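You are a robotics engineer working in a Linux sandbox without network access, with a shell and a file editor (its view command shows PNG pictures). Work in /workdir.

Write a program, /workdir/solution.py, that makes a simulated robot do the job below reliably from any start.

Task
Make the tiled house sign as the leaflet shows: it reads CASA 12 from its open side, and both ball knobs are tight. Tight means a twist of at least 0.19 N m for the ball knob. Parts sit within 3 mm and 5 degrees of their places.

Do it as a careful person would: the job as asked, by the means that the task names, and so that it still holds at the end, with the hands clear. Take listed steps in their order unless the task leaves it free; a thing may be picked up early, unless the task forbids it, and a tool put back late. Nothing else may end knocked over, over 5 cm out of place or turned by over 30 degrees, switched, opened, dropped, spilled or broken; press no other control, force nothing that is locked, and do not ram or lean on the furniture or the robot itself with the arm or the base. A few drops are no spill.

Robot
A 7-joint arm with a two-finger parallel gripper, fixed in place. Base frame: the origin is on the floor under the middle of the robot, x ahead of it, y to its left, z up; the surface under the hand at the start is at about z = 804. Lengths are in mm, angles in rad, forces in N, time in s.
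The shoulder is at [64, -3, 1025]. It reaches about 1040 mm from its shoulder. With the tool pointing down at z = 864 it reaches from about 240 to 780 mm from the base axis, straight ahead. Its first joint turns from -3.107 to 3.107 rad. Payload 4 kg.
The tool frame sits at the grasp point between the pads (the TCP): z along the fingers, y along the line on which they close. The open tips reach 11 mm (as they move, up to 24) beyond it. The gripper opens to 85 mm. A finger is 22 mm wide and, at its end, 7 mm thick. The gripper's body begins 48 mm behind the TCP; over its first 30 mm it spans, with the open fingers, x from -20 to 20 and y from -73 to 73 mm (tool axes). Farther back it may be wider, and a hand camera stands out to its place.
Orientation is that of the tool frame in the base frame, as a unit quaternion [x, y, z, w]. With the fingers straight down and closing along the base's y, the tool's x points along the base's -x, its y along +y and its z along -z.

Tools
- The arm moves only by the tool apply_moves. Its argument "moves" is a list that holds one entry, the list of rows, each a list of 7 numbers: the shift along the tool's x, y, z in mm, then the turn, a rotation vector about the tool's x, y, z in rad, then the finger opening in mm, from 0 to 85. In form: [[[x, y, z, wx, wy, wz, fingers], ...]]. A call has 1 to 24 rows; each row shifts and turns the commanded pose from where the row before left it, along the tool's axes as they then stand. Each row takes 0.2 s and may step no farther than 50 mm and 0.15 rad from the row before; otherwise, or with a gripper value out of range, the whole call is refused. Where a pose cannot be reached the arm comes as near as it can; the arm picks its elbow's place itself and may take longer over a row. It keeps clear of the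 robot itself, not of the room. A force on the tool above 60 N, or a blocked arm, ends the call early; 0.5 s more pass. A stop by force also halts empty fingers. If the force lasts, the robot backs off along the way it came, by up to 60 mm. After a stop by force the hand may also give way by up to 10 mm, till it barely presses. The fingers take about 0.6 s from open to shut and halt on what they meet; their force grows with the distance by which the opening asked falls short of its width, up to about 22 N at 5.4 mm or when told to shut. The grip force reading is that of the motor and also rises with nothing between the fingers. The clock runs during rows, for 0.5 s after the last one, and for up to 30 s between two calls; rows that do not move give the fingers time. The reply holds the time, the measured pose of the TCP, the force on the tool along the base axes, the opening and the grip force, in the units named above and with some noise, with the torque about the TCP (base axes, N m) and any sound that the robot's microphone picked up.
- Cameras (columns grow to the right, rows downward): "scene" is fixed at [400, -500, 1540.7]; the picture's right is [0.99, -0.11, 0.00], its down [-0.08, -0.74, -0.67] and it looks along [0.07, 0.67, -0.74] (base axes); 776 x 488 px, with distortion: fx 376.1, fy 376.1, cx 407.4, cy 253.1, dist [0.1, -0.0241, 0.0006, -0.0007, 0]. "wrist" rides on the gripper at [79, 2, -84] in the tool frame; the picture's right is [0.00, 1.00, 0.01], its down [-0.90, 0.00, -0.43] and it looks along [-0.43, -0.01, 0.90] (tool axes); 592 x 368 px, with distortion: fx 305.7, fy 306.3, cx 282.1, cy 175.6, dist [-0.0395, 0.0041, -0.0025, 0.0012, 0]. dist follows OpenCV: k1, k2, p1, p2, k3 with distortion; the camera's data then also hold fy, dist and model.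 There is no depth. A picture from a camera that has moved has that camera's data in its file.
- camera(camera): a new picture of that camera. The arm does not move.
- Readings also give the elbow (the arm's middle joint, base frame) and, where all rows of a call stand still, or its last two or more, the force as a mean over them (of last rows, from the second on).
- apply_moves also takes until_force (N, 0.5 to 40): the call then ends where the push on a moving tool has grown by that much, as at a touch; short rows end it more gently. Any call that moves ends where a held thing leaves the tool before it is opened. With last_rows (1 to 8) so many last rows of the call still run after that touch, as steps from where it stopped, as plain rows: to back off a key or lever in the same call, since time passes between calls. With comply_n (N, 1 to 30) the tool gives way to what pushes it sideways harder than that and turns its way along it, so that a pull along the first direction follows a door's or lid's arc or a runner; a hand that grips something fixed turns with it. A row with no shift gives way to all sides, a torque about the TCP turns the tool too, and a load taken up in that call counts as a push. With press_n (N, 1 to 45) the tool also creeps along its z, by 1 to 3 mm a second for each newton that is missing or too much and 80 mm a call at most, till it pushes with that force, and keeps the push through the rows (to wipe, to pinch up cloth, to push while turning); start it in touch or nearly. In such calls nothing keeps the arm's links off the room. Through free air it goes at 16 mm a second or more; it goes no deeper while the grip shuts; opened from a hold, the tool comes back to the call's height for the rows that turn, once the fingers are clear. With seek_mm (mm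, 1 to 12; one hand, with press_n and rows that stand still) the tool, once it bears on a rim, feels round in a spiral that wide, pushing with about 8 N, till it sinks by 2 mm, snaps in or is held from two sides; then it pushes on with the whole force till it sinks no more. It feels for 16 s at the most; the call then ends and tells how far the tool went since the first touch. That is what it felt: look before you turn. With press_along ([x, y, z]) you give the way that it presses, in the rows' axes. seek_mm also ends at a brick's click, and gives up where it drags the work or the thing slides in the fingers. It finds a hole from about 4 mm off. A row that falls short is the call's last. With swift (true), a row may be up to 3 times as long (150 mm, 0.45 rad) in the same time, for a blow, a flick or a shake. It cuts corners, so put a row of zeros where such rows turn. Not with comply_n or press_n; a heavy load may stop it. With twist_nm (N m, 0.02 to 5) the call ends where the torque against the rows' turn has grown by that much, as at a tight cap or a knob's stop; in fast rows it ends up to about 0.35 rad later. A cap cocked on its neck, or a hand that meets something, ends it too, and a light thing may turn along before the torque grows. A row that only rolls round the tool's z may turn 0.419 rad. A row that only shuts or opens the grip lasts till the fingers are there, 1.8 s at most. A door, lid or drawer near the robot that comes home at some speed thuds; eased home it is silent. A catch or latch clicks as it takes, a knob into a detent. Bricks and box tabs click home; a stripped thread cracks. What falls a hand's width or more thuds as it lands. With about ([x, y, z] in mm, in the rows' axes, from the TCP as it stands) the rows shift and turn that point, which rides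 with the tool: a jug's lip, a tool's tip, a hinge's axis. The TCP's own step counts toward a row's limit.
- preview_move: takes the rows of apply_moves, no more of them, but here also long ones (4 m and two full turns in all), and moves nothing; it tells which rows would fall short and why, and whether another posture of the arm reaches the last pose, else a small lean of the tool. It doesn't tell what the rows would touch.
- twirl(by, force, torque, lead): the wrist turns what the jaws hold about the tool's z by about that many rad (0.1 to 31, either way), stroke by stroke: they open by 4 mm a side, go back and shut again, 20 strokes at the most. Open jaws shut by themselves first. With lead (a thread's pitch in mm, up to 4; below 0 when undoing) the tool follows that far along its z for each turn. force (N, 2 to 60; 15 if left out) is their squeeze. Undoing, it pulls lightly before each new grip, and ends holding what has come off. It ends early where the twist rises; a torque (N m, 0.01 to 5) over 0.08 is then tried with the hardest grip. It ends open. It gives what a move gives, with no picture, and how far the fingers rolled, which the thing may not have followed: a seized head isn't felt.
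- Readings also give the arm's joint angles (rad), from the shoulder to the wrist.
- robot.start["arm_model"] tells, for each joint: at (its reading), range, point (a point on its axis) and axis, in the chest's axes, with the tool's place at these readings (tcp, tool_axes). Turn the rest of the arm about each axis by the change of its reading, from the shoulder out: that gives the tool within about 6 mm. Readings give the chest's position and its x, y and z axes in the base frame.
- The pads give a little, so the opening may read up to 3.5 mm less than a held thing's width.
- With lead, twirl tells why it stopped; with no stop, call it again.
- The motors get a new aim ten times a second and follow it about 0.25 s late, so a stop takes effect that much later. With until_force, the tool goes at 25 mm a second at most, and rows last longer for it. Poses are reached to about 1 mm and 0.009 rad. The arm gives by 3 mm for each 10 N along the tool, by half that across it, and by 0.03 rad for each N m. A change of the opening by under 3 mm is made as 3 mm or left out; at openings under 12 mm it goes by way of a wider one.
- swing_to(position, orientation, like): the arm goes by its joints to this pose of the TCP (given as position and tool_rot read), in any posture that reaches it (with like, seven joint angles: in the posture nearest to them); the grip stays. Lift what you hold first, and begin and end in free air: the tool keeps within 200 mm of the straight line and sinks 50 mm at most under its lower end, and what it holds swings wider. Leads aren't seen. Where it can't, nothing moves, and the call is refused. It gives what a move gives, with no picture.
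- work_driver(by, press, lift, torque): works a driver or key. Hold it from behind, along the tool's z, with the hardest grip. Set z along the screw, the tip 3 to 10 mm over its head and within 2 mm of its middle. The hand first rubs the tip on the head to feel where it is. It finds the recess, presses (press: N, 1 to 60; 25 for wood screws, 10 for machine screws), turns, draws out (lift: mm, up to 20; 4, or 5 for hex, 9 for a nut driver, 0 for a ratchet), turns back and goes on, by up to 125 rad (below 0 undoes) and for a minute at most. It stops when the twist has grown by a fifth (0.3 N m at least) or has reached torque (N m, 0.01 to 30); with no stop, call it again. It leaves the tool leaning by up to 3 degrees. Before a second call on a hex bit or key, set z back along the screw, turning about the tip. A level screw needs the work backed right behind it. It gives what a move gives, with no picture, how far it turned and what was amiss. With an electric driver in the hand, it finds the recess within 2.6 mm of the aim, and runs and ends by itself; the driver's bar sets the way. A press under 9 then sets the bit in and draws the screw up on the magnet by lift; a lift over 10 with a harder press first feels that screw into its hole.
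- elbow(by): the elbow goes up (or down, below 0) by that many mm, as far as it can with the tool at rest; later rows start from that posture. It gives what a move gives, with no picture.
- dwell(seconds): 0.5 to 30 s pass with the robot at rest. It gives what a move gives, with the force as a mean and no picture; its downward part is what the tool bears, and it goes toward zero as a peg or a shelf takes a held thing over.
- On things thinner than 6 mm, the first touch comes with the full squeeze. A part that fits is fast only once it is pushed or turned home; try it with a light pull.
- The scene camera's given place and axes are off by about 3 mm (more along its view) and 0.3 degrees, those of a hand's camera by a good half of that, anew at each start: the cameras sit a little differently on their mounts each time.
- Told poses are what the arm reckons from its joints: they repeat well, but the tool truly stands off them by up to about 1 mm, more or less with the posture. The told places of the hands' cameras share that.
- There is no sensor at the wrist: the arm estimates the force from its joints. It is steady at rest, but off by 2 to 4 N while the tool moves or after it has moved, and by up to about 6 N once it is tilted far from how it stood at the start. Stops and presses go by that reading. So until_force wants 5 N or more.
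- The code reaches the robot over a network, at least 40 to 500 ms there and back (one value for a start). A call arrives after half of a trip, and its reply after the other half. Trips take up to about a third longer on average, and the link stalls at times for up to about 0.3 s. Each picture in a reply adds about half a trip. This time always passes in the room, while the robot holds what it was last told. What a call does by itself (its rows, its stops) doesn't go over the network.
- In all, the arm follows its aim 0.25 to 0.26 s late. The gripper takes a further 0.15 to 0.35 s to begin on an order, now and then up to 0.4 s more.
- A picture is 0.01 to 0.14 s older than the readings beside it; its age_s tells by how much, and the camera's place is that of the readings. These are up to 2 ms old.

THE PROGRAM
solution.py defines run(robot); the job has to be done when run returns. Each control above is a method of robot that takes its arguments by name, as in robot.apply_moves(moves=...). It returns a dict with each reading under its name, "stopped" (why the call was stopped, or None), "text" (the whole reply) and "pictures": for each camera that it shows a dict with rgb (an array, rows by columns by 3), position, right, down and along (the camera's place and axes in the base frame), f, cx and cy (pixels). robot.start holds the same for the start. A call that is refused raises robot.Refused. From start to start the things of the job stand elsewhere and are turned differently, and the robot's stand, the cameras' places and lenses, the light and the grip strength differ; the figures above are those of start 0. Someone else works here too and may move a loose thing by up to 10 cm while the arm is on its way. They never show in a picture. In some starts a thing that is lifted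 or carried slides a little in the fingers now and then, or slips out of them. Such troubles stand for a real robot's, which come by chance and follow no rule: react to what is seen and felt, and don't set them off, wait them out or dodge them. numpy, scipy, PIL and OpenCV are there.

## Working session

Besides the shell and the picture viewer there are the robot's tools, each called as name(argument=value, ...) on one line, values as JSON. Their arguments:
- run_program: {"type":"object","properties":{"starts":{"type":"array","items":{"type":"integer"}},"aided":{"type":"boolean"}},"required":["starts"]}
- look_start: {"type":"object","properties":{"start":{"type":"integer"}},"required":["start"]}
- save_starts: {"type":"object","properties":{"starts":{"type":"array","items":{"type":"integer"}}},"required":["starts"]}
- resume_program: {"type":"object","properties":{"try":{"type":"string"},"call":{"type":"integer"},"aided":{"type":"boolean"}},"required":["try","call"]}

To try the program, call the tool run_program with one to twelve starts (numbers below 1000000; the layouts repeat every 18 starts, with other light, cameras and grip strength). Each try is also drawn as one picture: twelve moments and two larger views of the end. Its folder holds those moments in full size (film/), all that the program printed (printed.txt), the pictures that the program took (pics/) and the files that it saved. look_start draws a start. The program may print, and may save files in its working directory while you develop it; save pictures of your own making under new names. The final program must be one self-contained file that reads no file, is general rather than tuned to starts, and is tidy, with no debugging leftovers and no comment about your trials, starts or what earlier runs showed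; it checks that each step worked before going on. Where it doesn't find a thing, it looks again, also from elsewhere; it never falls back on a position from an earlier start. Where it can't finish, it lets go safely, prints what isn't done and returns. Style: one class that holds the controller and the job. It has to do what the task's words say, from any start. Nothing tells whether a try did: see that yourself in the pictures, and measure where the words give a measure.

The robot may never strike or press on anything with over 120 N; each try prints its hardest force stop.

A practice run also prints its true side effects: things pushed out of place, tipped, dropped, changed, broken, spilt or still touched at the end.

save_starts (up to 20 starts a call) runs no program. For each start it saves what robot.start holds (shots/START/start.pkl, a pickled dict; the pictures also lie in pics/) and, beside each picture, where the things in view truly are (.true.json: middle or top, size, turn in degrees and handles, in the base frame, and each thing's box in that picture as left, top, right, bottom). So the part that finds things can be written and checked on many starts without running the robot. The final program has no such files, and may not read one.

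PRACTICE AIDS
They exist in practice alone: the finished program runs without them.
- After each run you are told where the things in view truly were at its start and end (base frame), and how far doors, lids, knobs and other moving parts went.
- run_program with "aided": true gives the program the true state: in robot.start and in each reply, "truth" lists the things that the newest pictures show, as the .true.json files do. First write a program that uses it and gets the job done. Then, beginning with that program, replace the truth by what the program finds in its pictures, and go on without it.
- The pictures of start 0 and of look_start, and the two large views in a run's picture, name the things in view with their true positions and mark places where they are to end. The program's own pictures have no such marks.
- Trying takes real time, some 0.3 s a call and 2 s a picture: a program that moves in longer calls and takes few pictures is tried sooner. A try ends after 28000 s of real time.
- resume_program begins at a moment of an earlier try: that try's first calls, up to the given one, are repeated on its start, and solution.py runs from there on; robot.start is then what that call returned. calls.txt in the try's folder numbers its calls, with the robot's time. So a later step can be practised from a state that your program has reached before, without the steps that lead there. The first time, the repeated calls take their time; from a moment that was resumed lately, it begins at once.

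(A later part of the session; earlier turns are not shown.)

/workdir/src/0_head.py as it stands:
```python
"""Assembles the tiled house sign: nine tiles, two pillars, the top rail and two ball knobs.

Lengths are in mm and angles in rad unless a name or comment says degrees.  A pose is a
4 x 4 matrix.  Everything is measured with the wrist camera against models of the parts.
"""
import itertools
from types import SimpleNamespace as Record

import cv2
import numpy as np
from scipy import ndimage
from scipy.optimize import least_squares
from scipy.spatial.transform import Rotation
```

run_program(starts=[0,1,2,3,4,5,6,9,12,13,14,17], aided=true)

```text
start 0: the program ran to its end; ended at 105 s after 74 calls; force stops 0; side effects: none; picture: runs/011_start0/film.png
truly, at the start (base frame, mm): sign frame middle [596.0, 167.0, 854.0], turned -83.0 degrees; letter s tile middle [443.0, 562.0, 850.0], turned 113.0 degrees; lemon tile middle [593.0, -281.0, 850.0], turned -80.0 degrees; number one tile middle [569.0, -159.0, 850.0], turned -80.0 degrees; letter a tile middle [614.0, -233.0, 850.0], turned -85.0 degrees; flower tile middle [519.0, 510.0, 850.0], turned -81.0 degrees; pillar middle [333.0, 508.0, 850.0], turned -15.0 degrees; letter a tile middle [413.0, 511.0, 850.0], turned 104.0 degrees; number two tile middle [483.0, 566.0, 850.0], turned -99.0 degrees; lemon tile middle [495.0, 439.0, 850.0], turned 96.0 degrees; letter c tile middle [499.0, -178.0, 850.0], turned 107.0 degrees; pillar middle [443.0, -210.0, 850.0], turned -154.0 degrees; top rail middle [416.0, 124.0, 839.0], turned 96.0 degrees; ball knob middle [402.0, 425.0, 825.0], turned 51.0 degrees; ball knob middle [432.0, -171.0, 825.0], turned -72.0 degrees; left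 tile rack middle [428.0, 501.0, 819.0], turned -84.0 degrees
truly, at the end (base frame, mm): sign frame middle [596.0, 167.0, 854.0], turned -83.0 degrees; letter s tile middle [443.0, 562.0, 850.0], turned 113.0 degrees; lemon tile middle [593.0, -281.0, 850.0], turned -80.0 degrees; number one tile middle [569.0, -159.0, 850.0], turned -80.0 degrees; letter a tile middle [614.0, -233.0, 850.0], turned -85.0 degrees; flower tile middle [519.0, 510.0, 850.0], turned -81.0 degrees; pillar middle [333.0, 508.0, 850.0], turned -15.0 degrees; letter a tile middle [413.0, 511.0, 850.0], turned 104.0 degrees; lemon tile middle [495.0, 439.0, 850.0], turned 96.0 degrees; letter c tile middle [499.0, -178.0, 850.0], turned 107.0 degrees; pillar middle [443.0, -210.0, 850.0], turned -154.0 degrees; top rail middle [416.0, 124.0, 839.0], turned 96.0 degrees; ball knob middle [402.0, 425.0, 825.0], turned 51.0 degrees; ball knob middle [432.0, -171.0, 825.0], turned -72.0 degrees; rail rest middle [431.0, 132.0, 813.0], turned -95.0 degrees; left tile rack middle [428.0, 501.0, 819.0], turned -84.0 degrees

start 1: the program ran to its end; ended at 96 s after 73 calls; force stops 0; side effects: none; picture: runs/011_start1/film.png
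truly, at the start (base frame, mm): sign frame middle [662.0, 38.0, 859.0], turned -97.0 degrees; letter s tile middle [589.0, 355.0, 854.0], turned -74.0 degrees; lemon tile middle [596.0, -287.0, 854.0], turned 109.0 degrees; number one tile middle [494.0, -269.0, 854.0], turned 117.0 degrees; letter a tile middle [680.0, 369.0, 854.0], turned -73.0 degrees; flower tile middle [580.0, -241.0, 854.0], turned -76.0 degrees; pillar middle [486.0, 357.0, 855.0], turned 160.0 degrees; letter a tile middle [645.0, -354.0, 854.0], turned -76.0 degrees; number two tile middle [684.0, 313.0, 854.0], turned 107.0 degrees; lemon tile middle [583.0, 416.0, 854.0], turned 105.0 degrees; letter c tile middle [648.0, 440.0, 854.0], turned -73.0 degrees; pillar middle [443.0, -319.0, 855.0], turned 93.0 degrees; top rail middle [520.0, -14.0, 843.0], turned -120.0 degrees; ball knob middle [645.0, 285.0, 829.0], turned 54.0 degrees; ball knob middle [563.0, -322.0, 829.0], turned -170.0 degrees; left tile rack middle [589.0, 355.0, 824.0], turned -74.0 degrees
truly, at the end (base frame, mm): sign frame middle [662.0, 38.0, 859.0], turned -97.0 degrees; letter s tile middle [589.0, 355.0, 854.0], turned -74.0 degrees; lemon tile middle [596.0, -287.0, 854.0], turned 109.0 degrees; number one tile middle [494.0, -269.0, 854.0], turned 117.0 degrees; letter a tile middle [680.0, 369.0, 854.0], turned -73.0 degrees; flower tile middle [580.0, -241.0, 854.0], turned -76.0 degrees; pillar middle [486.0, 357.0, 855.0], turned 160.0 degrees; letter a tile middle [645.0, -354.0, 854.0], turned -76.0 degrees; number two tile middle [684.0, 313.0, 854.0], turned 107.0 degrees; lemon tile middle [583.0, 416.0, 854.0], turned 105.0 degrees; letter c tile middle [648.0, 440.0, 854.0], turned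 -73.0 degrees; pillar middle [443.0, -319.0, 855.0], turned 93.0 degrees; top rail middle [520.0, -14.0, 843.0], turned -120.0 degrees; ball knob middle [645.0, 285.0, 829.0], turned 54.0 degrees; ball knob middle [563.0, -322.0, 829.0], turned -170.0 degrees; left tile rack middle [589.0, 355.0, 824.0], turned -74.0 degrees

start 2: the program ran to its end; ended at 111 s after 73 calls; force stops 0; side effects: none; picture: runs/011_start2/film.png
truly, at the start (base frame, mm): sign frame middle [654.0, 73.0, 849.0], turned 85.0 degrees; letter s tile middle [618.0, 373.0, 844.0], turned 87.0 degrees; lemon tile middle [533.0, -231.0, 844.0], turned -81.0 degrees; number one tile middle [634.0, -181.0, 844.0], turned -97.0 degrees; letter a tile middle [630.0, -255.0, 844.0], turned -82.0 degrees; flower tile middle [525.0, 422.0, 844.0], turned 94.0 degrees; pillar middle [471.0, 506.0, 845.0], turned 5.0 degrees; letter a tile middle [530.0, 507.0, 844.0], turned 91.0 degrees; number two tile middle [626.0, 505.0, 844.0], turned 87.0 degrees; lemon tile middle [624.0, -310.0, 844.0], turned 84.0 degrees; letter c tile middle [602.0, 426.0, 844.0], turned -114.0 degrees; pillar middle [454.0, -253.0, 845.0], turned -131.0 degrees; top rail middle [463.0, 86.0, 838.0], turned 98.0 degrees; ball knob middle [534.0, 343.0, 813.0], turned -157.0 degrees; ball knob middle [407.0, -288.0, 811.0], turned 153.0 degrees; rail rest middle [454.0, 93.0, 808.0], turned -87.0 degrees
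truly, at the end (base frame, mm): sign frame middle [654.0, 73.0, 849.0], turned 85.0 degrees; letter s tile middle [618.0, 373.0, 844.0], turned 87.0 degrees; lemon tile middle [533.0, -231.0, 844.0], turned -81.0 degrees; number one tile middle [634.0, -181.0, 844.0], turned -97.0 degrees; letter a tile middle [630.0, -255.0, 844.0], turned -82.0 degrees; flower tile middle [525.0, 422.0, 844.0], turned 94.0 degrees; pillar middle [471.0, 506.0, 845.0], turned 5.0 degrees; letter a tile middle [530.0, 507.0, 844.0], turned 91.0 degrees; number two tile middle [626.0, 505.0, 844.0], turned 87.0 degrees; lemon tile middle [624.0, -310.0, 844.0], turned 84.0 degrees; letter c tile middle [602.0, 426.0, 844.0], turned -114.0 degrees; pillar middle [454.0, -253.0, 845.0], turned -131.0 degrees; top rail middle [463.0, 86.0, 838.0], turned 98.0 degrees; ball knob middle [534.0, 343.0, 813.0], turned -157.0 degrees; ball knob middle [407.0, -288.0, 811.0], turned 153.0 degrees; sign leaflet middle [816.0, 89.0, 931.0], turned -92.0 degrees

start 3: the program ran to its end; ended at 93 s after 73 calls; force stops 0; side effects: none; picture: runs/011_start3/film.png
truly, at the start (base frame, mm): sign frame middle [533.0, 135.0, 849.0], turned -83.0 degrees; letter s tile middle [532.0, -290.0, 845.0], turned -84.0 degrees; lemon tile middle [393.0, 448.0, 845.0], turned 79.0 degrees; number one tile middle [503.0, -148.0, 845.0], turned 84.0 degrees; letter a tile middle [466.0, 447.0, 845.0], turned -85.0 degrees; flower tile middle [422.0, 526.0, 845.0], turned -84.0 degrees; pillar middle [331.0, 481.0, 845.0], turned 38.0 degrees; letter a tile middle [416.0, -169.0, 845.0], turned -86.0 degrees; number two tile middle [500.0, 533.0, 845.0], turned -92.0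 degrees; lemon tile middle [460.0, 399.0, 845.0], turned 72.0 degrees; letter c tile middle [511.0, -248.0, 845.0], turned -95.0 degrees; pillar middle [362.0, -187.0, 845.0], turned 108.0 degrees; top rail middle [374.0, 110.0, 838.0], turned -93.0 degrees; ball knob middle [295.0, 369.0, 814.0], turned -108.0 degrees; ball knob middle [449.0, -301.0, 820.0], turned 96.0 degrees; rail rest middle [379.0, 125.0, 808.0], turned -86.0 degrees
truly, at the end (base frame, mm): sign frame middle [533.0, 135.0, 849.0], turned -83.0 degrees; letter s tile middle [532.0, -290.0, 845.0], turned -84.0 degrees; lemon tile middle [393.0, 448.0, 845.0], turned 79.0 degrees; number one tile middle [503.0, -148.0, 845.0], turned 84.0 degrees; letter a tile middle [466.0, 447.0, 845.0], turned -85.0 degrees; flower tile middle [422.0, 526.0, 845.0], turned -84.0 degrees; pillar middle [331.0, 481.0, 845.0], turned 38.0 degrees; letter a tile middle [416.0, -169.0, 845.0], turned -86.0 degrees; number two tile middle [500.0, 533.0, 845.0], turned -92.0 degrees; lemon tile middle [460.0, 399.0, 845.0], turned 72.0 degrees; letter c tile middle [511.0, -248.0, 845.0], turned -95.0 degrees; pillar middle [362.0, -187.0, 845.0], turned 108.0 degrees; top rail middle [374.0, 110.0, 838.0], turned -93.0 degrees; ball knob middle [295.0, 369.0, 814.0], turned -108.0 degrees; ball knob middle [449.0, -301.0, 820.0], turned 96.0 degrees; rail rest middle [379.0, 125.0, 808.0], turned -86.0 degrees
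truly, parts that move: calculator one key slides from 0 (shut) to 2 (open) mm: -0 at the start, -0 to -0 on the way, -0 at the end

start 4: the program ran to its end; ended at 110 s after 73 calls; force stops 0; side effects: none; picture: runs/011_start4/film.png
truly, at the start (base frame, mm): sign frame middle [600.0, 156.0, 852.0], turned -84.0 degrees; letter s tile middle [525.0, 499.0, 847.0], turned -69.0 degrees; lemon tile middle [600.0, -174.0, 847.0], turned -69.0 degrees; number one tile middle [470.0, -130.0, 847.0], turned 108.0 degrees; letter a tile middle [438.0, 533.0, 847.0], turned 94.0 degrees; flower tile middle [578.0, -99.0, 847.0], turned 109.0 degrees; pillar middle [403.0, 475.0, 848.0], turned -101.0 degrees; letter a tile middle [539.0, 429.0, 847.0], turned -74.0 degrees; number two tile middle [590.0, -247.0, 847.0], turned -77.0 degrees; lemon tile middle [513.0, 559.0, 847.0], turned -71.0 degrees; letter c tile middle [466.0, 473.0, 847.0], turned -80.0 degrees; pillar middle [408.0, -199.0, 848.0], turned -134.0 degrees; top rail middle [460.0, 129.0, 836.0], turned -91.0 degrees; ball knob middle [406.0, 372.0, 822.0], turned 59.0 degrees; ball knob middle [446.0, -287.0, 822.0], turned -179.0 degrees; right tile rack middle [509.0, -195.0, 817.0], turned -74.0 degrees
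truly, at the end (base frame, mm): sign frame middle [600.0, 156.0, 852.0], turned -84.0 degrees; letter s tile middle [525.0, 499.0, 847.0], turned -69.0 degrees; lemon tile middle [600.0, -174.0, 847.0], turned -69.0 degrees; number one tile middle [470.0, -130.0, 847.0], turned 108.0 degrees; letter a tile middle [438.0, 533.0, 847.0], turned 94.0 degrees; flower tile middle [578.0, -99.0, 847.0], turned 109.0 degrees; pillar middle [403.0, 475.0, 848.0], turned -101.0 degrees; letter a tile middle [539.0, 429.0, 847.0], turned -74.0 degrees; number two tile middle [590.0, -247.0, 847.0], turned -77.0 degrees; lemon tile middle [513.0, 559.0, 847.0], turned -71.0 degrees; letter c tile middle [466.0, 473.0, 847.0], turned -80.0 degrees; pillar middle [408.0, -199.0, 848.0], turned -134.0 degrees; top rail middle [460.0, 129.0, 836.0], turned -91.0 degrees; ball knob middle [406.0, 372.0, 822.0], turned 59.0 degrees; ball knob middle [446.0, -287.0, 822.0], turned -179.0 degrees; sign leaflet middle [743.0, 159.0, 934.0], turned -84.0 degrees

start 5: the program ran to its end; ended at 114 s after 72 calls; force stops 0; side effects: none; picture: runs/011_start5/film.png
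truly, at the start (base frame, mm): sign frame middle [656.0, 0.0, 844.0], turned -89.0 degrees; letter s tile middle [593.0, -393.0, 839.0], turned 80.0 degrees; lemon tile middle [515.0, -257.0, 839.0], turned 81.0 degrees; number one tile middle [604.0, 320.0, 839.0], turned 73.0 degrees; letter a tile middle [596.0, -321.0, 839.0], turned 72.0 degrees; flower tile middle [609.0, -256.0, 839.0], turned 86.0 degrees; pillar middle [475.0, 417.0, 840.0], turned 15.0 degrees; letter a tile middle [531.0, 404.0, 839.0], turned -103.0 degrees; number two tile middle [562.0, 455.0, 839.0], turned 80.0 degrees; lemon tile middle [617.0, 456.0, 839.0], turned 66.0 degrees; letter c tile middle [606.0, 377.0, 839.0], turned 92.0 degrees; pillar middle [478.0, -259.0, 840.0], turned -128.0 degrees; top rail middle [460.0, 21.0, 815.0], turned -80.0 degrees; ball knob middle [453.0, 334.0, 814.0], turned 1.0 degrees; ball knob middle [567.0, -452.0, 806.0], turned -97.0 degrees
truly, at the end (base frame, mm): sign frame middle [656.0, 0.0, 844.0], turned -89.0 degrees; letter s tile middle [593.0, -393.0, 839.0], turned 80.0 degrees; lemon tile middle [515.0, -257.0, 839.0], turned 81.0 degrees; number one tile middle [604.0, 320.0, 839.0], turned 73.0 degrees; letter a tile middle [596.0, -321.0, 839.0], turned 72.0 degrees; flower tile middle [609.0, -256.0, 839.0], turned 86.0 degrees; pillar middle [475.0, 417.0, 840.0], turned 15.0 degrees; letter a tile middle [531.0, 404.0, 839.0], turned -103.0 degrees; number two tile middle [562.0, 455.0, 839.0], turned 80.0 degrees; lemon tile middle [617.0, 456.0, 839.0], turned 66.0 degrees; letter c tile middle [606.0, 377.0, 839.0], turned 92.0 degrees; pillar middle [478.0, -259.0, 840.0], turned -128.0 degrees; top rail middle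 [460.0, 21.0, 815.0], turned -80.0 degrees; ball knob middle [453.0, 334.0, 814.0], turned 1.0 degrees; ball knob middle [567.0, -452.0, 806.0], turned -97.0 degrees; rail rest middle [541.0, 76.0, 803.0], turned -87.0 degrees

start 6: the program ran to its end; ended at 93 s after 72 calls; force stops 0; side effects: none; picture: runs/011_start6/film.png
truly, at the start (base frame, mm): sign frame middle [701.0, 59.0, 856.0], turned -87.0 degrees; letter s tile middle [649.0, 419.0, 852.0], turned -83.0 degrees; lemon tile middle [553.0, 424.0, 852.0], turned -70.0 degrees; number one tile middle [640.0, 354.0, 852.0], turned 92.0 degrees; letter a tile middle [641.0, 484.0, 852.0], turned -83.0 degrees; flower tile middle [700.0, -357.0, 852.0], turned 93.0 degrees; pillar middle [472.0, 459.0, 853.0], turned -147.0 degrees; letter a tile middle [672.0, -238.0, 852.0], turned 78.0 degrees; number two tile middle [596.0, -230.0, 852.0], turned -74.0 degrees; lemon tile middle [697.0, -291.0, 852.0], turned 93.0 degrees; letter c tile middle [562.0, 474.0, 852.0], turned 97.0 degrees; pillar middle [520.0, -261.0, 853.0], turned -77.0 degrees; top rail middle [585.0, 72.0, 844.0], turned -84.0 degrees; ball knob middle [524.0, 269.0, 818.0], turned 143.0 degrees; ball knob middle [738.0, -180.0, 819.0], turned 152.0 degrees; rail rest middle [541.0, 38.0, 815.0], turned -105.0 degrees
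truly, at the end (base frame, mm): sign frame middle [701.0, 59.0, 856.0], turned -87.0 degrees; letter s tile middle [649.0, 419.0, 852.0], turned -83.0 degrees; lemon tile middle [553.0, 424.0, 852.0], turned -70.0 degrees; number one tile middle [640.0, 354.0, 852.0], turned 92.0 degrees; letter a tile middle [641.0, 484.0, 852.0], turned -83.0 degrees; flower tile middle [700.0, -357.0, 852.0], turned 93.0 degrees; pillar middle [472.0, 459.0, 853.0], turned -147.0 degrees; letter a tile middle [672.0, -238.0, 852.0], turned 78.0 degrees; number two tile middle [596.0, -230.0, 852.0], turned -74.0 degrees; lemon tile middle [697.0, -291.0, 852.0], turned 93.0 degrees; letter c tile middle [562.0, 474.0, 852.0], turned 97.0 degrees; pillar middle [520.0, -261.0, 853.0], turned -77.0 degrees; top rail middle [585.0, 72.0, 844.0], turned -84.0 degrees; ball knob middle [524.0, 269.0, 818.0], turned 143.0 degrees; ball knob middle [738.0, -180.0, 819.0], turned 152.0 degrees; rail rest middle [541.0, 38.0, 815.0], turned -105.0 degrees

start 9: the program ran to its end; ended at 116 s after 74 calls; force stops 0; side effects: none; picture: runs/011_start9/film.png
truly, at the start (base frame, mm): sign frame middle [605.0, 122.0, 858.0], turned -83.0 degrees; letter s tile middle [474.0, 465.0, 853.0], turned -70.0 degrees; lemon tile middle [617.0, -240.0, 853.0], turned -81.0 degrees; number one tile middle [631.0, -295.0, 853.0], turned -94.0 degrees; letter a tile middle [543.0, 429.0, 853.0], turned 125.0 degrees; flower tile middle [626.0, -153.0, 853.0], turned -105.0 degrees; pillar middle [363.0, 444.0, 854.0], turned -161.0 degrees; letter a tile middle [546.0, -158.0, 853.0], turned 80.0 degrees; number two tile middle [541.0, 483.0, 853.0], turned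 -69.0 degrees; lemon tile middle [459.0, 515.0, 853.0], turned -75.0 degrees; letter c tile middle [503.0, 535.0, 853.0], turned 114.0 degrees; pillar middle [480.0, -162.0, 854.0], turned 174.0 degrees; top rail middle [466.0, 106.0, 843.0], turned 108.0 degrees; ball knob middle [517.0, 593.0, 822.0], turned 176.0 degrees; ball knob middle [443.0, -190.0, 822.0], turned -116.0 degrees; left tile rack middle [466.0, 455.0, 823.0], turned -69.0 degrees
truly, at the end (base frame, mm): sign frame middle [605.0, 122.0, 858.0], turned -83.0 degrees; letter s tile middle [474.0, 465.0, 853.0], turned -70.0 degrees; lemon tile middle [617.0, -240.0, 853.0], turned -81.0 degrees; number one tile middle [631.0, -295.0, 853.0], turned -94.0 degrees; letter a tile middle [543.0, 429.0, 853.0], turned 125.0 degrees; flower tile middle [626.0, -153.0, 853.0], turned -105.0 degrees; pillar middle [363.0, 444.0, 854.0], turned -161.0 degrees; letter a tile middle [546.0, -158.0, 853.0], turned 80.0 degrees; number two tile middle [541.0, 483.0, 853.0], turned -69.0 degrees; lemon tile middle [459.0, 515.0, 853.0], turned -75.0 degrees; letter c tile middle [503.0, 535.0, 853.0], turned 114.0 degrees; pillar middle [480.0, -162.0, 854.0], turned 174.0 degrees; top rail middle [466.0, 106.0, 843.0], turned 108.0 degrees; ball knob middle [443.0, -190.0, 822.0], turned -116.0 degrees; rail rest middle [483.0, 88.0, 817.0], turned -59.0 degrees; left tile rack middle [466.0, 455.0, 823.0], turned -69.0 degrees

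start 12: the program ran to its end; ended at 100 s after 72 calls; force stops 0; side effects: none; picture: runs/011_start12/film.png
truly, at the start (base frame, mm): sign frame middle [516.0, -104.0, 860.0], turned -96.0 degrees; letter s tile middle [449.0, -492.0, 855.0], turned 83.0 degrees; lemon tile middle [410.0, -355.0, 855.0], turned -95.0 degrees; number one tile middle [486.0, -363.0, 855.0], turned 80.0 degrees; letter a tile middle [521.0, 285.0, 855.0], turned 81.0 degrees; flower tile middle [486.0, -430.0, 855.0], turned 94.0 degrees; pillar middle [385.0, 320.0, 856.0], turned -176.0 degrees; letter a tile middle [456.0, 277.0, 855.0], turned 81.0 degrees; number two tile middle [547.0, 327.0, 855.0], turned -99.0 degrees; lemon tile middle [448.0, 350.0, 855.0], turned -109.0 degrees; letter c tile middle [504.0, 211.0, 855.0], turned -85.0 degrees; pillar middle [320.0, -355.0, 856.0], turned -44.0 degrees; top rail middle [383.0, -91.0, 849.0], turned -96.0 degrees; ball knob middle [332.0, 369.0, 822.0], turned 148.0 degrees; ball knob middle [426.0, -410.0, 830.0], turned -140.0 degrees; rail rest middle [383.0, -91.0, 819.0], turned -96.0 degrees
truly, at the end (base frame, mm): sign frame middle [516.0, -104.0, 860.0], turned -96.0 degrees; letter s tile middle [449.0, -492.0, 855.0], turned 83.0 degrees; lemon tile middle [410.0, -355.0, 855.0], turned -95.0 degrees; number one tile middle [486.0, -363.0, 855.0], turned 80.0 degrees; letter a tile middle [521.0, 285.0, 855.0], turned 81.0 degrees; flower tile middle [486.0, -430.0, 855.0], turned 94.0 degrees; pillar middle [385.0, 320.0, 856.0], turned -176.0 degrees; letter a tile middle [456.0, 277.0, 855.0], turned 81.0 degrees; number two tile middle [547.0, 327.0, 855.0], turned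 -99.0 degrees; lemon tile middle [448.0, 350.0, 855.0], turned -109.0 degrees; letter c tile middle [504.0, 211.0, 855.0], turned -85.0 degrees; pillar middle [320.0, -355.0, 856.0], turned -44.0 degrees; top rail middle [383.0, -91.0, 849.0], turned -96.0 degrees; ball knob middle [332.0, 369.0, 822.0], turned 148.0 degrees; ball knob middle [426.0, -410.0, 830.0], turned -140.0 degrees; rail rest middle [383.0, -91.0, 819.0], turned -96.0 degrees
truly, parts that move: calculator clear key slides from 0 (shut) to 2 (open) mm: -0 at the start, -0 to -0 on the way, -0 at the end

start 13: the program ran to its end; ended at 99 s after 73 calls; force stops 0; side effects: none; picture: runs/011_start13/film.png
truly, at the start (base frame, mm): sign frame middle [584.0, 81.0, 859.0], turned -80.0 degrees; letter s tile middle [611.0, -272.0, 854.0], turned 118.0 degrees; lemon tile middle [424.0, 457.0, 854.0], turned -84.0 degrees; number one tile middle [492.0, 400.0, 854.0], turned 93.0 degrees; letter a tile middle [484.0, 469.0, 854.0], turned 101.0 degrees; flower tile middle [530.0, -220.0, 854.0], turned 119.0 degrees; pillar middle [375.0, 416.0, 855.0], turned -122.0 degrees; letter a tile middle [575.0, -208.0, 854.0], turned 117.0 degrees; number two tile middle [443.0, 395.0, 854.0], turned -81.0 degrees; lemon tile middle [489.0, 340.0, 854.0], turned 93.0 degrees; letter c tile middle [634.0, -327.0, 854.0], turned 120.0 degrees; pillar middle [442.0, -271.0, 855.0], turned -127.0 degrees; top rail middle [374.0, 55.0, 819.0], turned -89.0 degrees; ball knob middle [375.0, 468.0, 829.0], turned -130.0 degrees; ball knob middle [555.0, -327.0, 829.0], turned 46.0 degrees; left tile rack middle [430.0, 391.0, 824.0], turned -84.0 degrees
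truly, at the end (base frame, mm): sign frame middle [584.0, 81.0, 859.0], turned -80.0 degrees; letter s tile middle [611.0, -272.0, 854.0], turned 118.0 degrees; lemon tile middle [424.0, 457.0, 854.0], turned -84.0 degrees; number one tile middle [492.0, 400.0, 854.0], turned 93.0 degrees; letter a tile middle [484.0, 469.0, 854.0], turned 101.0 degrees; flower tile middle [530.0, -220.0, 854.0], turned 119.0 degrees; pillar middle [375.0, 416.0, 855.0], turned -122.0 degrees; letter a tile middle [575.0, -208.0, 854.0], turned 117.0 degrees; number two tile middle [443.0, 395.0, 854.0], turned -81.0 degrees; lemon tile middle [489.0, 340.0, 854.0], turned 93.0 degrees; letter c tile middle [634.0, -327.0, 854.0], turned 120.0 degrees; pillar middle [442.0, -271.0, 855.0], turned -127.0 degrees; top rail middle [374.0, 55.0, 819.0], turned -89.0 degrees; ball knob middle [375.0, 468.0, 829.0], turned -130.0 degrees; ball knob middle [555.0, -327.0, 829.0], turned 46.0 degrees; left tile rack middle [430.0, 391.0, 824.0], turned -84.0 degrees

start 14: the program ran to its end; ended at 105 s after 73 calls; force stops 0; side effects: none; picture: runs/011_start14/film.png
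truly, at the start (base frame, mm): sign frame middle [532.0, -64.0, 844.0], turned -91.0 degrees; letter s tile middle [499.0, -421.0, 839.0], turned -90.0 degrees; lemon tile middle [542.0, 282.0, 839.0], turned 85.0 degrees; number one tile middle [412.0, -332.0, 839.0], turned -106.0 degrees; letter a tile middle [425.0, 413.0, 839.0], turned 96.0 degrees; flower tile middle [528.0, -463.0, 839.0], turned -84.0 degrees; pillar middle [347.0, 358.0, 840.0], turned -135.0 degrees; letter a tile middle [544.0, 336.0, 839.0], turned 110.0 degrees; number two tile middle [495.0, -354.0, 839.0], turned -109.0 degrees; lemon tile middle [520.0, 408.0, 839.0], turned 95.0 degrees; letter c tile middle [429.0, 355.0, 839.0], turned 87.0 degrees; pillar middle [345.0, -359.0, 840.0], turned -83.0 degrees; top rail middle [370.0, -66.0, 833.0], turned 95.0 degrees; ball knob middle [467.0, 228.0, 807.0], turned 127.0 degrees; ball knob middle [352.0, -485.0, 815.0], turned 79.0 degrees; rail rest middle [385.0, -71.0, 803.0], turned -89.0 degrees
truly, at the end (base frame, mm): sign frame middle [532.0, -64.0, 844.0], turned -91.0 degrees; letter s tile middle [499.0, -421.0, 839.0], turned -90.0 degrees; lemon tile middle [542.0, 282.0, 839.0], turned 85.0 degrees; number one tile middle [412.0, -332.0, 839.0], turned -106.0 degrees; letter a tile middle [425.0, 413.0, 839.0], turned 96.0 degrees; flower tile middle [528.0, -463.0, 839.0], turned -84.0 degrees; pillar middle [347.0, 358.0, 840.0], turned -135.0 degrees; letter a tile middle [544.0, 336.0, 839.0], turned 110.0 degrees; number two tile middle [495.0, -354.0, 839.0], turned -109.0 degrees; lemon tile middle [520.0, 408.0, 839.0], turned 95.0 degrees; letter c tile middle [429.0, 355.0, 839.0], turned 87.0 degrees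; pillar middle [345.0, -359.0, 840.0], turned -83.0 degrees; top rail middle [370.0, -66.0, 833.0], turned 95.0 degrees; ball knob middle [467.0, 228.0, 807.0], turned 127.0 degrees; ball knob middle [352.0, -485.0, 815.0], turned 79.0 degrees; rail rest middle [385.0, -71.0, 803.0], turned -89.0 degrees

start 17: the program ran to its end; ended at 121 s after 72 calls; force stops 0; side effects: none; picture: runs/011_start17/film.png
truly, at the start (base frame, mm): sign frame middle [607.0, 53.0, 859.0], turned -97.0 degrees; letter s tile middle [556.0, 414.0, 855.0], turned 102.0 degrees; lemon tile middle [519.0, -324.0, 855.0], turned 81.0 degrees; number one tile middle [566.0, -263.0, 855.0], turned -107.0 degrees; letter a tile middle [558.0, 485.0, 855.0], turned 83.0 degrees; flower tile middle [634.0, 431.0, 855.0], turned -78.0 degrees; pillar middle [461.0, 451.0, 856.0], turned 27.0 degrees; letter a tile middle [620.0, 496.0, 855.0], turned -77.0 degrees; number two tile middle [511.0, -389.0, 855.0], turned 83.0 degrees; lemon tile middle [503.0, -237.0, 855.0], turned -103.0 degrees; letter c tile middle [632.0, 360.0, 855.0], turned 89.0 degrees; pillar middle [416.0, -257.0, 856.0], turned -30.0 degrees; top rail middle [441.0, 89.0, 838.0], turned 103.0 degrees; ball knob middle [517.0, 397.0, 830.0], turned 142.0 degrees; ball knob middle [594.0, -336.0, 821.0], turned -61.0 degrees; right tile rack middle [471.0, -304.0, 824.0], turned -106.0 degrees
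truly, at the end (base frame, mm): sign frame middle [607.0, 53.0, 859.0], turned -97.0 degrees; letter s tile middle [556.0, 414.0, 855.0], turned 102.0 degrees; lemon tile middle [519.0, -324.0, 855.0], turned 81.0 degrees; number one tile middle [566.0, -263.0, 855.0], turned -107.0 degrees; letter a tile middle [558.0, 485.0, 855.0], turned 83.0 degrees; flower tile middle [634.0, 431.0, 855.0], turned -78.0 degrees; pillar middle [461.0, 451.0, 856.0], turned 27.0 degrees; letter a tile middle [620.0, 496.0, 855.0], turned -77.0 degrees; number two tile middle [511.0, -389.0, 855.0], turned 83.0 degrees; lemon tile middle [503.0, -237.0, 855.0], turned -103.0 degrees; letter c tile middle [632.0, 360.0, 855.0], turned 89.0 degrees; pillar middle [416.0, -257.0, 856.0], turned -30.0 degrees; top rail middle [441.0, 89.0, 838.0], turned 103.0 degrees; ball knob middle [517.0, 397.0, 830.0], turned 142.0 degrees; ball knob middle [594.0, -336.0, 821.0], turned -61.0 degrees; rail rest middle [461.0, 74.0, 818.0], turned -106.0 degrees
```

```bash
cd /workdir
cat runs/011_start2/log.txt | cut -c1-150; grep -c swing runs/011*/log.txt | tr '\n' ' '
```

```text
6.5 [ 455.  466. 1100.] [ 1.05  0.55  0.    1.02  0.39  1.35 -1.1 ] [0.827, 0.597, -0.473, 1.011, 0.675, 1.438, -1.25] 9
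9.9 [ 515.  266. 1100.] [ 0.69  0.26  0.    1.47  0.31  1.09 -0.78] [0.314, 0.304, -0.511, 1.454, 0.496, 1.141, -0.927] 4
13.3 [ 455.   66. 1100.] [ 0.25 -0.08  0.    1.86  0.13  0.95 -0.3 ] [-0.112, -0.08, -0.316, 1.85, 0.08, 0.941, -0.243] 0
17.5 [ 515. -134. 1100.] [-0.39  0.1  -0.    1.67 -0.19  0.97  0.46] [-0.368, 0.101, 0.026, 1.676, -0.201, 0.969, 0.468] 0
20.9 [ 455. -334. 1100.] [-0.9   0.28 -0.    1.45 -0.37  1.16  1.01] [-0.766, 0.279, 0.194, 1.45, -0.44, 1.187, 1.07] 0
rack1_0 2 26.0 [ 661. -310.  984.] [-0.48  1.08 -0.    0.25  0.    1.8  -0.31] [-0.435, 1.082, 0.367, 0.262, -0.33, 1.813, -0.258] 1
rack1_1 0 29.1 [ 703. -199.  978.] [-0.17  1.08 -0.    0.32  0.3   1.78 -0.58] [-0.094, 1.084, 0.499, 0.337, -0.147, 1.768, -0.487] 2
rack1_2 0 35.9 [ 432. -213. 1020.] [-0.61  0.08 -0.    1.94 -0.19  0.76 -2.68] [0.428, 0.119, 1.171, 1.97, -0.389, 0.805, -2.459] 2
rack1_3 0 39.9 [ 421. -336. 1020.] [-0.94  0.29 -0.    1.67 -0.38  0.97 -2.01] [-0.318, 0.365, 0.867, 1.696, -0.71, 1.122, -1.723] 12
46.0 [ 533. -231.  929.] [-0.45  0.61 -0.    1.39  0.    1.14 -0.96] [-0.18, 0.635, 0.48, 1.408, -0.3, 1.169, -0.723] 8
49.0 [ 634. -181.  929.] [-0.31  0.8  -0.    1.03 -0.    1.32 -1.39] [-0.079, 0.824, 0.522, 1.051, -0.384, 1.36, -1.157] 11
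55.7 [ 454. -253.  930.] [-0.57  0.48 -0.    1.61 -0.    1.05  1.43] [-0.634, 0.489, -0.091, 1.607, 0.049, 1.049, 1.388] 0
60.0 [ 407. -288.  931.] [-0.69  0.45 -0.    1.67 -0.    1.02  0.22] [-0.511, 0.452, 0.269, 1.679, -0.138, 1.03, 0.351] 1
63.2 [ 407. -288.  946.] [-0.69  0.43 -0.    1.64 -0.    1.07  0.22] [-0.508, 0.433, 0.271, 1.653, -0.131, 1.072, 0.346] 1
frame1 0 66.3 [575. -82. 956.] [-0.15  0.4  -0.    1.71  0.01  0.75 -1.15] [0.12, 0.41, 0.389, 1.717, -0.234, 0.766, -0.927] 2
rack-1_0 7 71.7 [668. 461. 976.] [ 0.59  1.11  0.    0.27 -0.14  1.51 -0.59] [0.59, 1.103, 0.005, 0.283, -0.143, 1.501, -0.583] -1
rack-1_1 3 75.0 [ 704.  392. 1004.] [ 0.35  1.08  0.    0.33 -0.49  1.52 -0.67] [0.328, 1.084, -0.141, 0.339, -0.361, 1.501, -0.691] 0
rack-1_2 0 84.6 [ 485.  392. 1020.] [0.91 0.48 0.   1.39 0.36 1.04 2.08] [0.592, 0.539, -0.529, 1.375, 0.665, 1.148, 1.871] 11
rack-1_3 0 88.3 [ 486.  488. 1020.] [1.04 0.88 0.   0.65 0.39 1.61 1.6 ] [0.935, 0.901, -0.346, 0.646, 0.661, 1.66, 1.506] 5
92.8 [618. 373. 929.] [ 0.59  1.02  0.    0.57 -0.01  1.55  0.93] [0.508, 1.042, -0.325, 0.562, 0.274, 1.567, 0.84] 6
95.8 [525. 422. 929.] [0.74 0.86 0.   0.91 0.   1.37 0.9 ] [0.599, 0.887, -0.356, 0.906, 0.281, 1.384, 0.759] 7
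100.4 [471. 506. 930.] [ 0.89  0.95  0.    0.73  0.01  1.48 -0.81] [0.88, 0.944, -0.028, 0.733, 0.028, 1.47, -0.813] -1
103.5 [534. 343. 933.] [ 0.63  0.74  0.    1.14 -0.01  1.26 -0.22] [0.569, 0.744, -0.112, 1.134, 0.075, 1.264, -0.271] 1
106.7 [533. 343. 947.] [ 0.63  0.73  0.    1.1  -0.    1.31 -0.22] [0.571, 0.733, -0.11, 1.103, 0.075, 1.306, -0.274] 0
frame-1 0 109.3 [618. 230. 964.] [ 0.39  0.77  0.    0.97 -0.    1.4   1.18] [0.234, 0.799, -0.368, 0.965, 0.262, 1.417, 1.037] 7
runs/011_start0/log.txt:1 runs/011_start1/log.txt:0 runs/011_start12/log.txt:0 runs/011_start13/log.txt:0 runs/011_start14/log.txt:0 runs/011_start17/log.txt:0 runs/011_start2/log.txt:0 runs/011_start3/log.txt:0 runs/011_start4/log.txt:0 runs/011_start5/log.txt:0 runs/011_start6/log.txt:0 runs/011_start9/log.txt:1 
```

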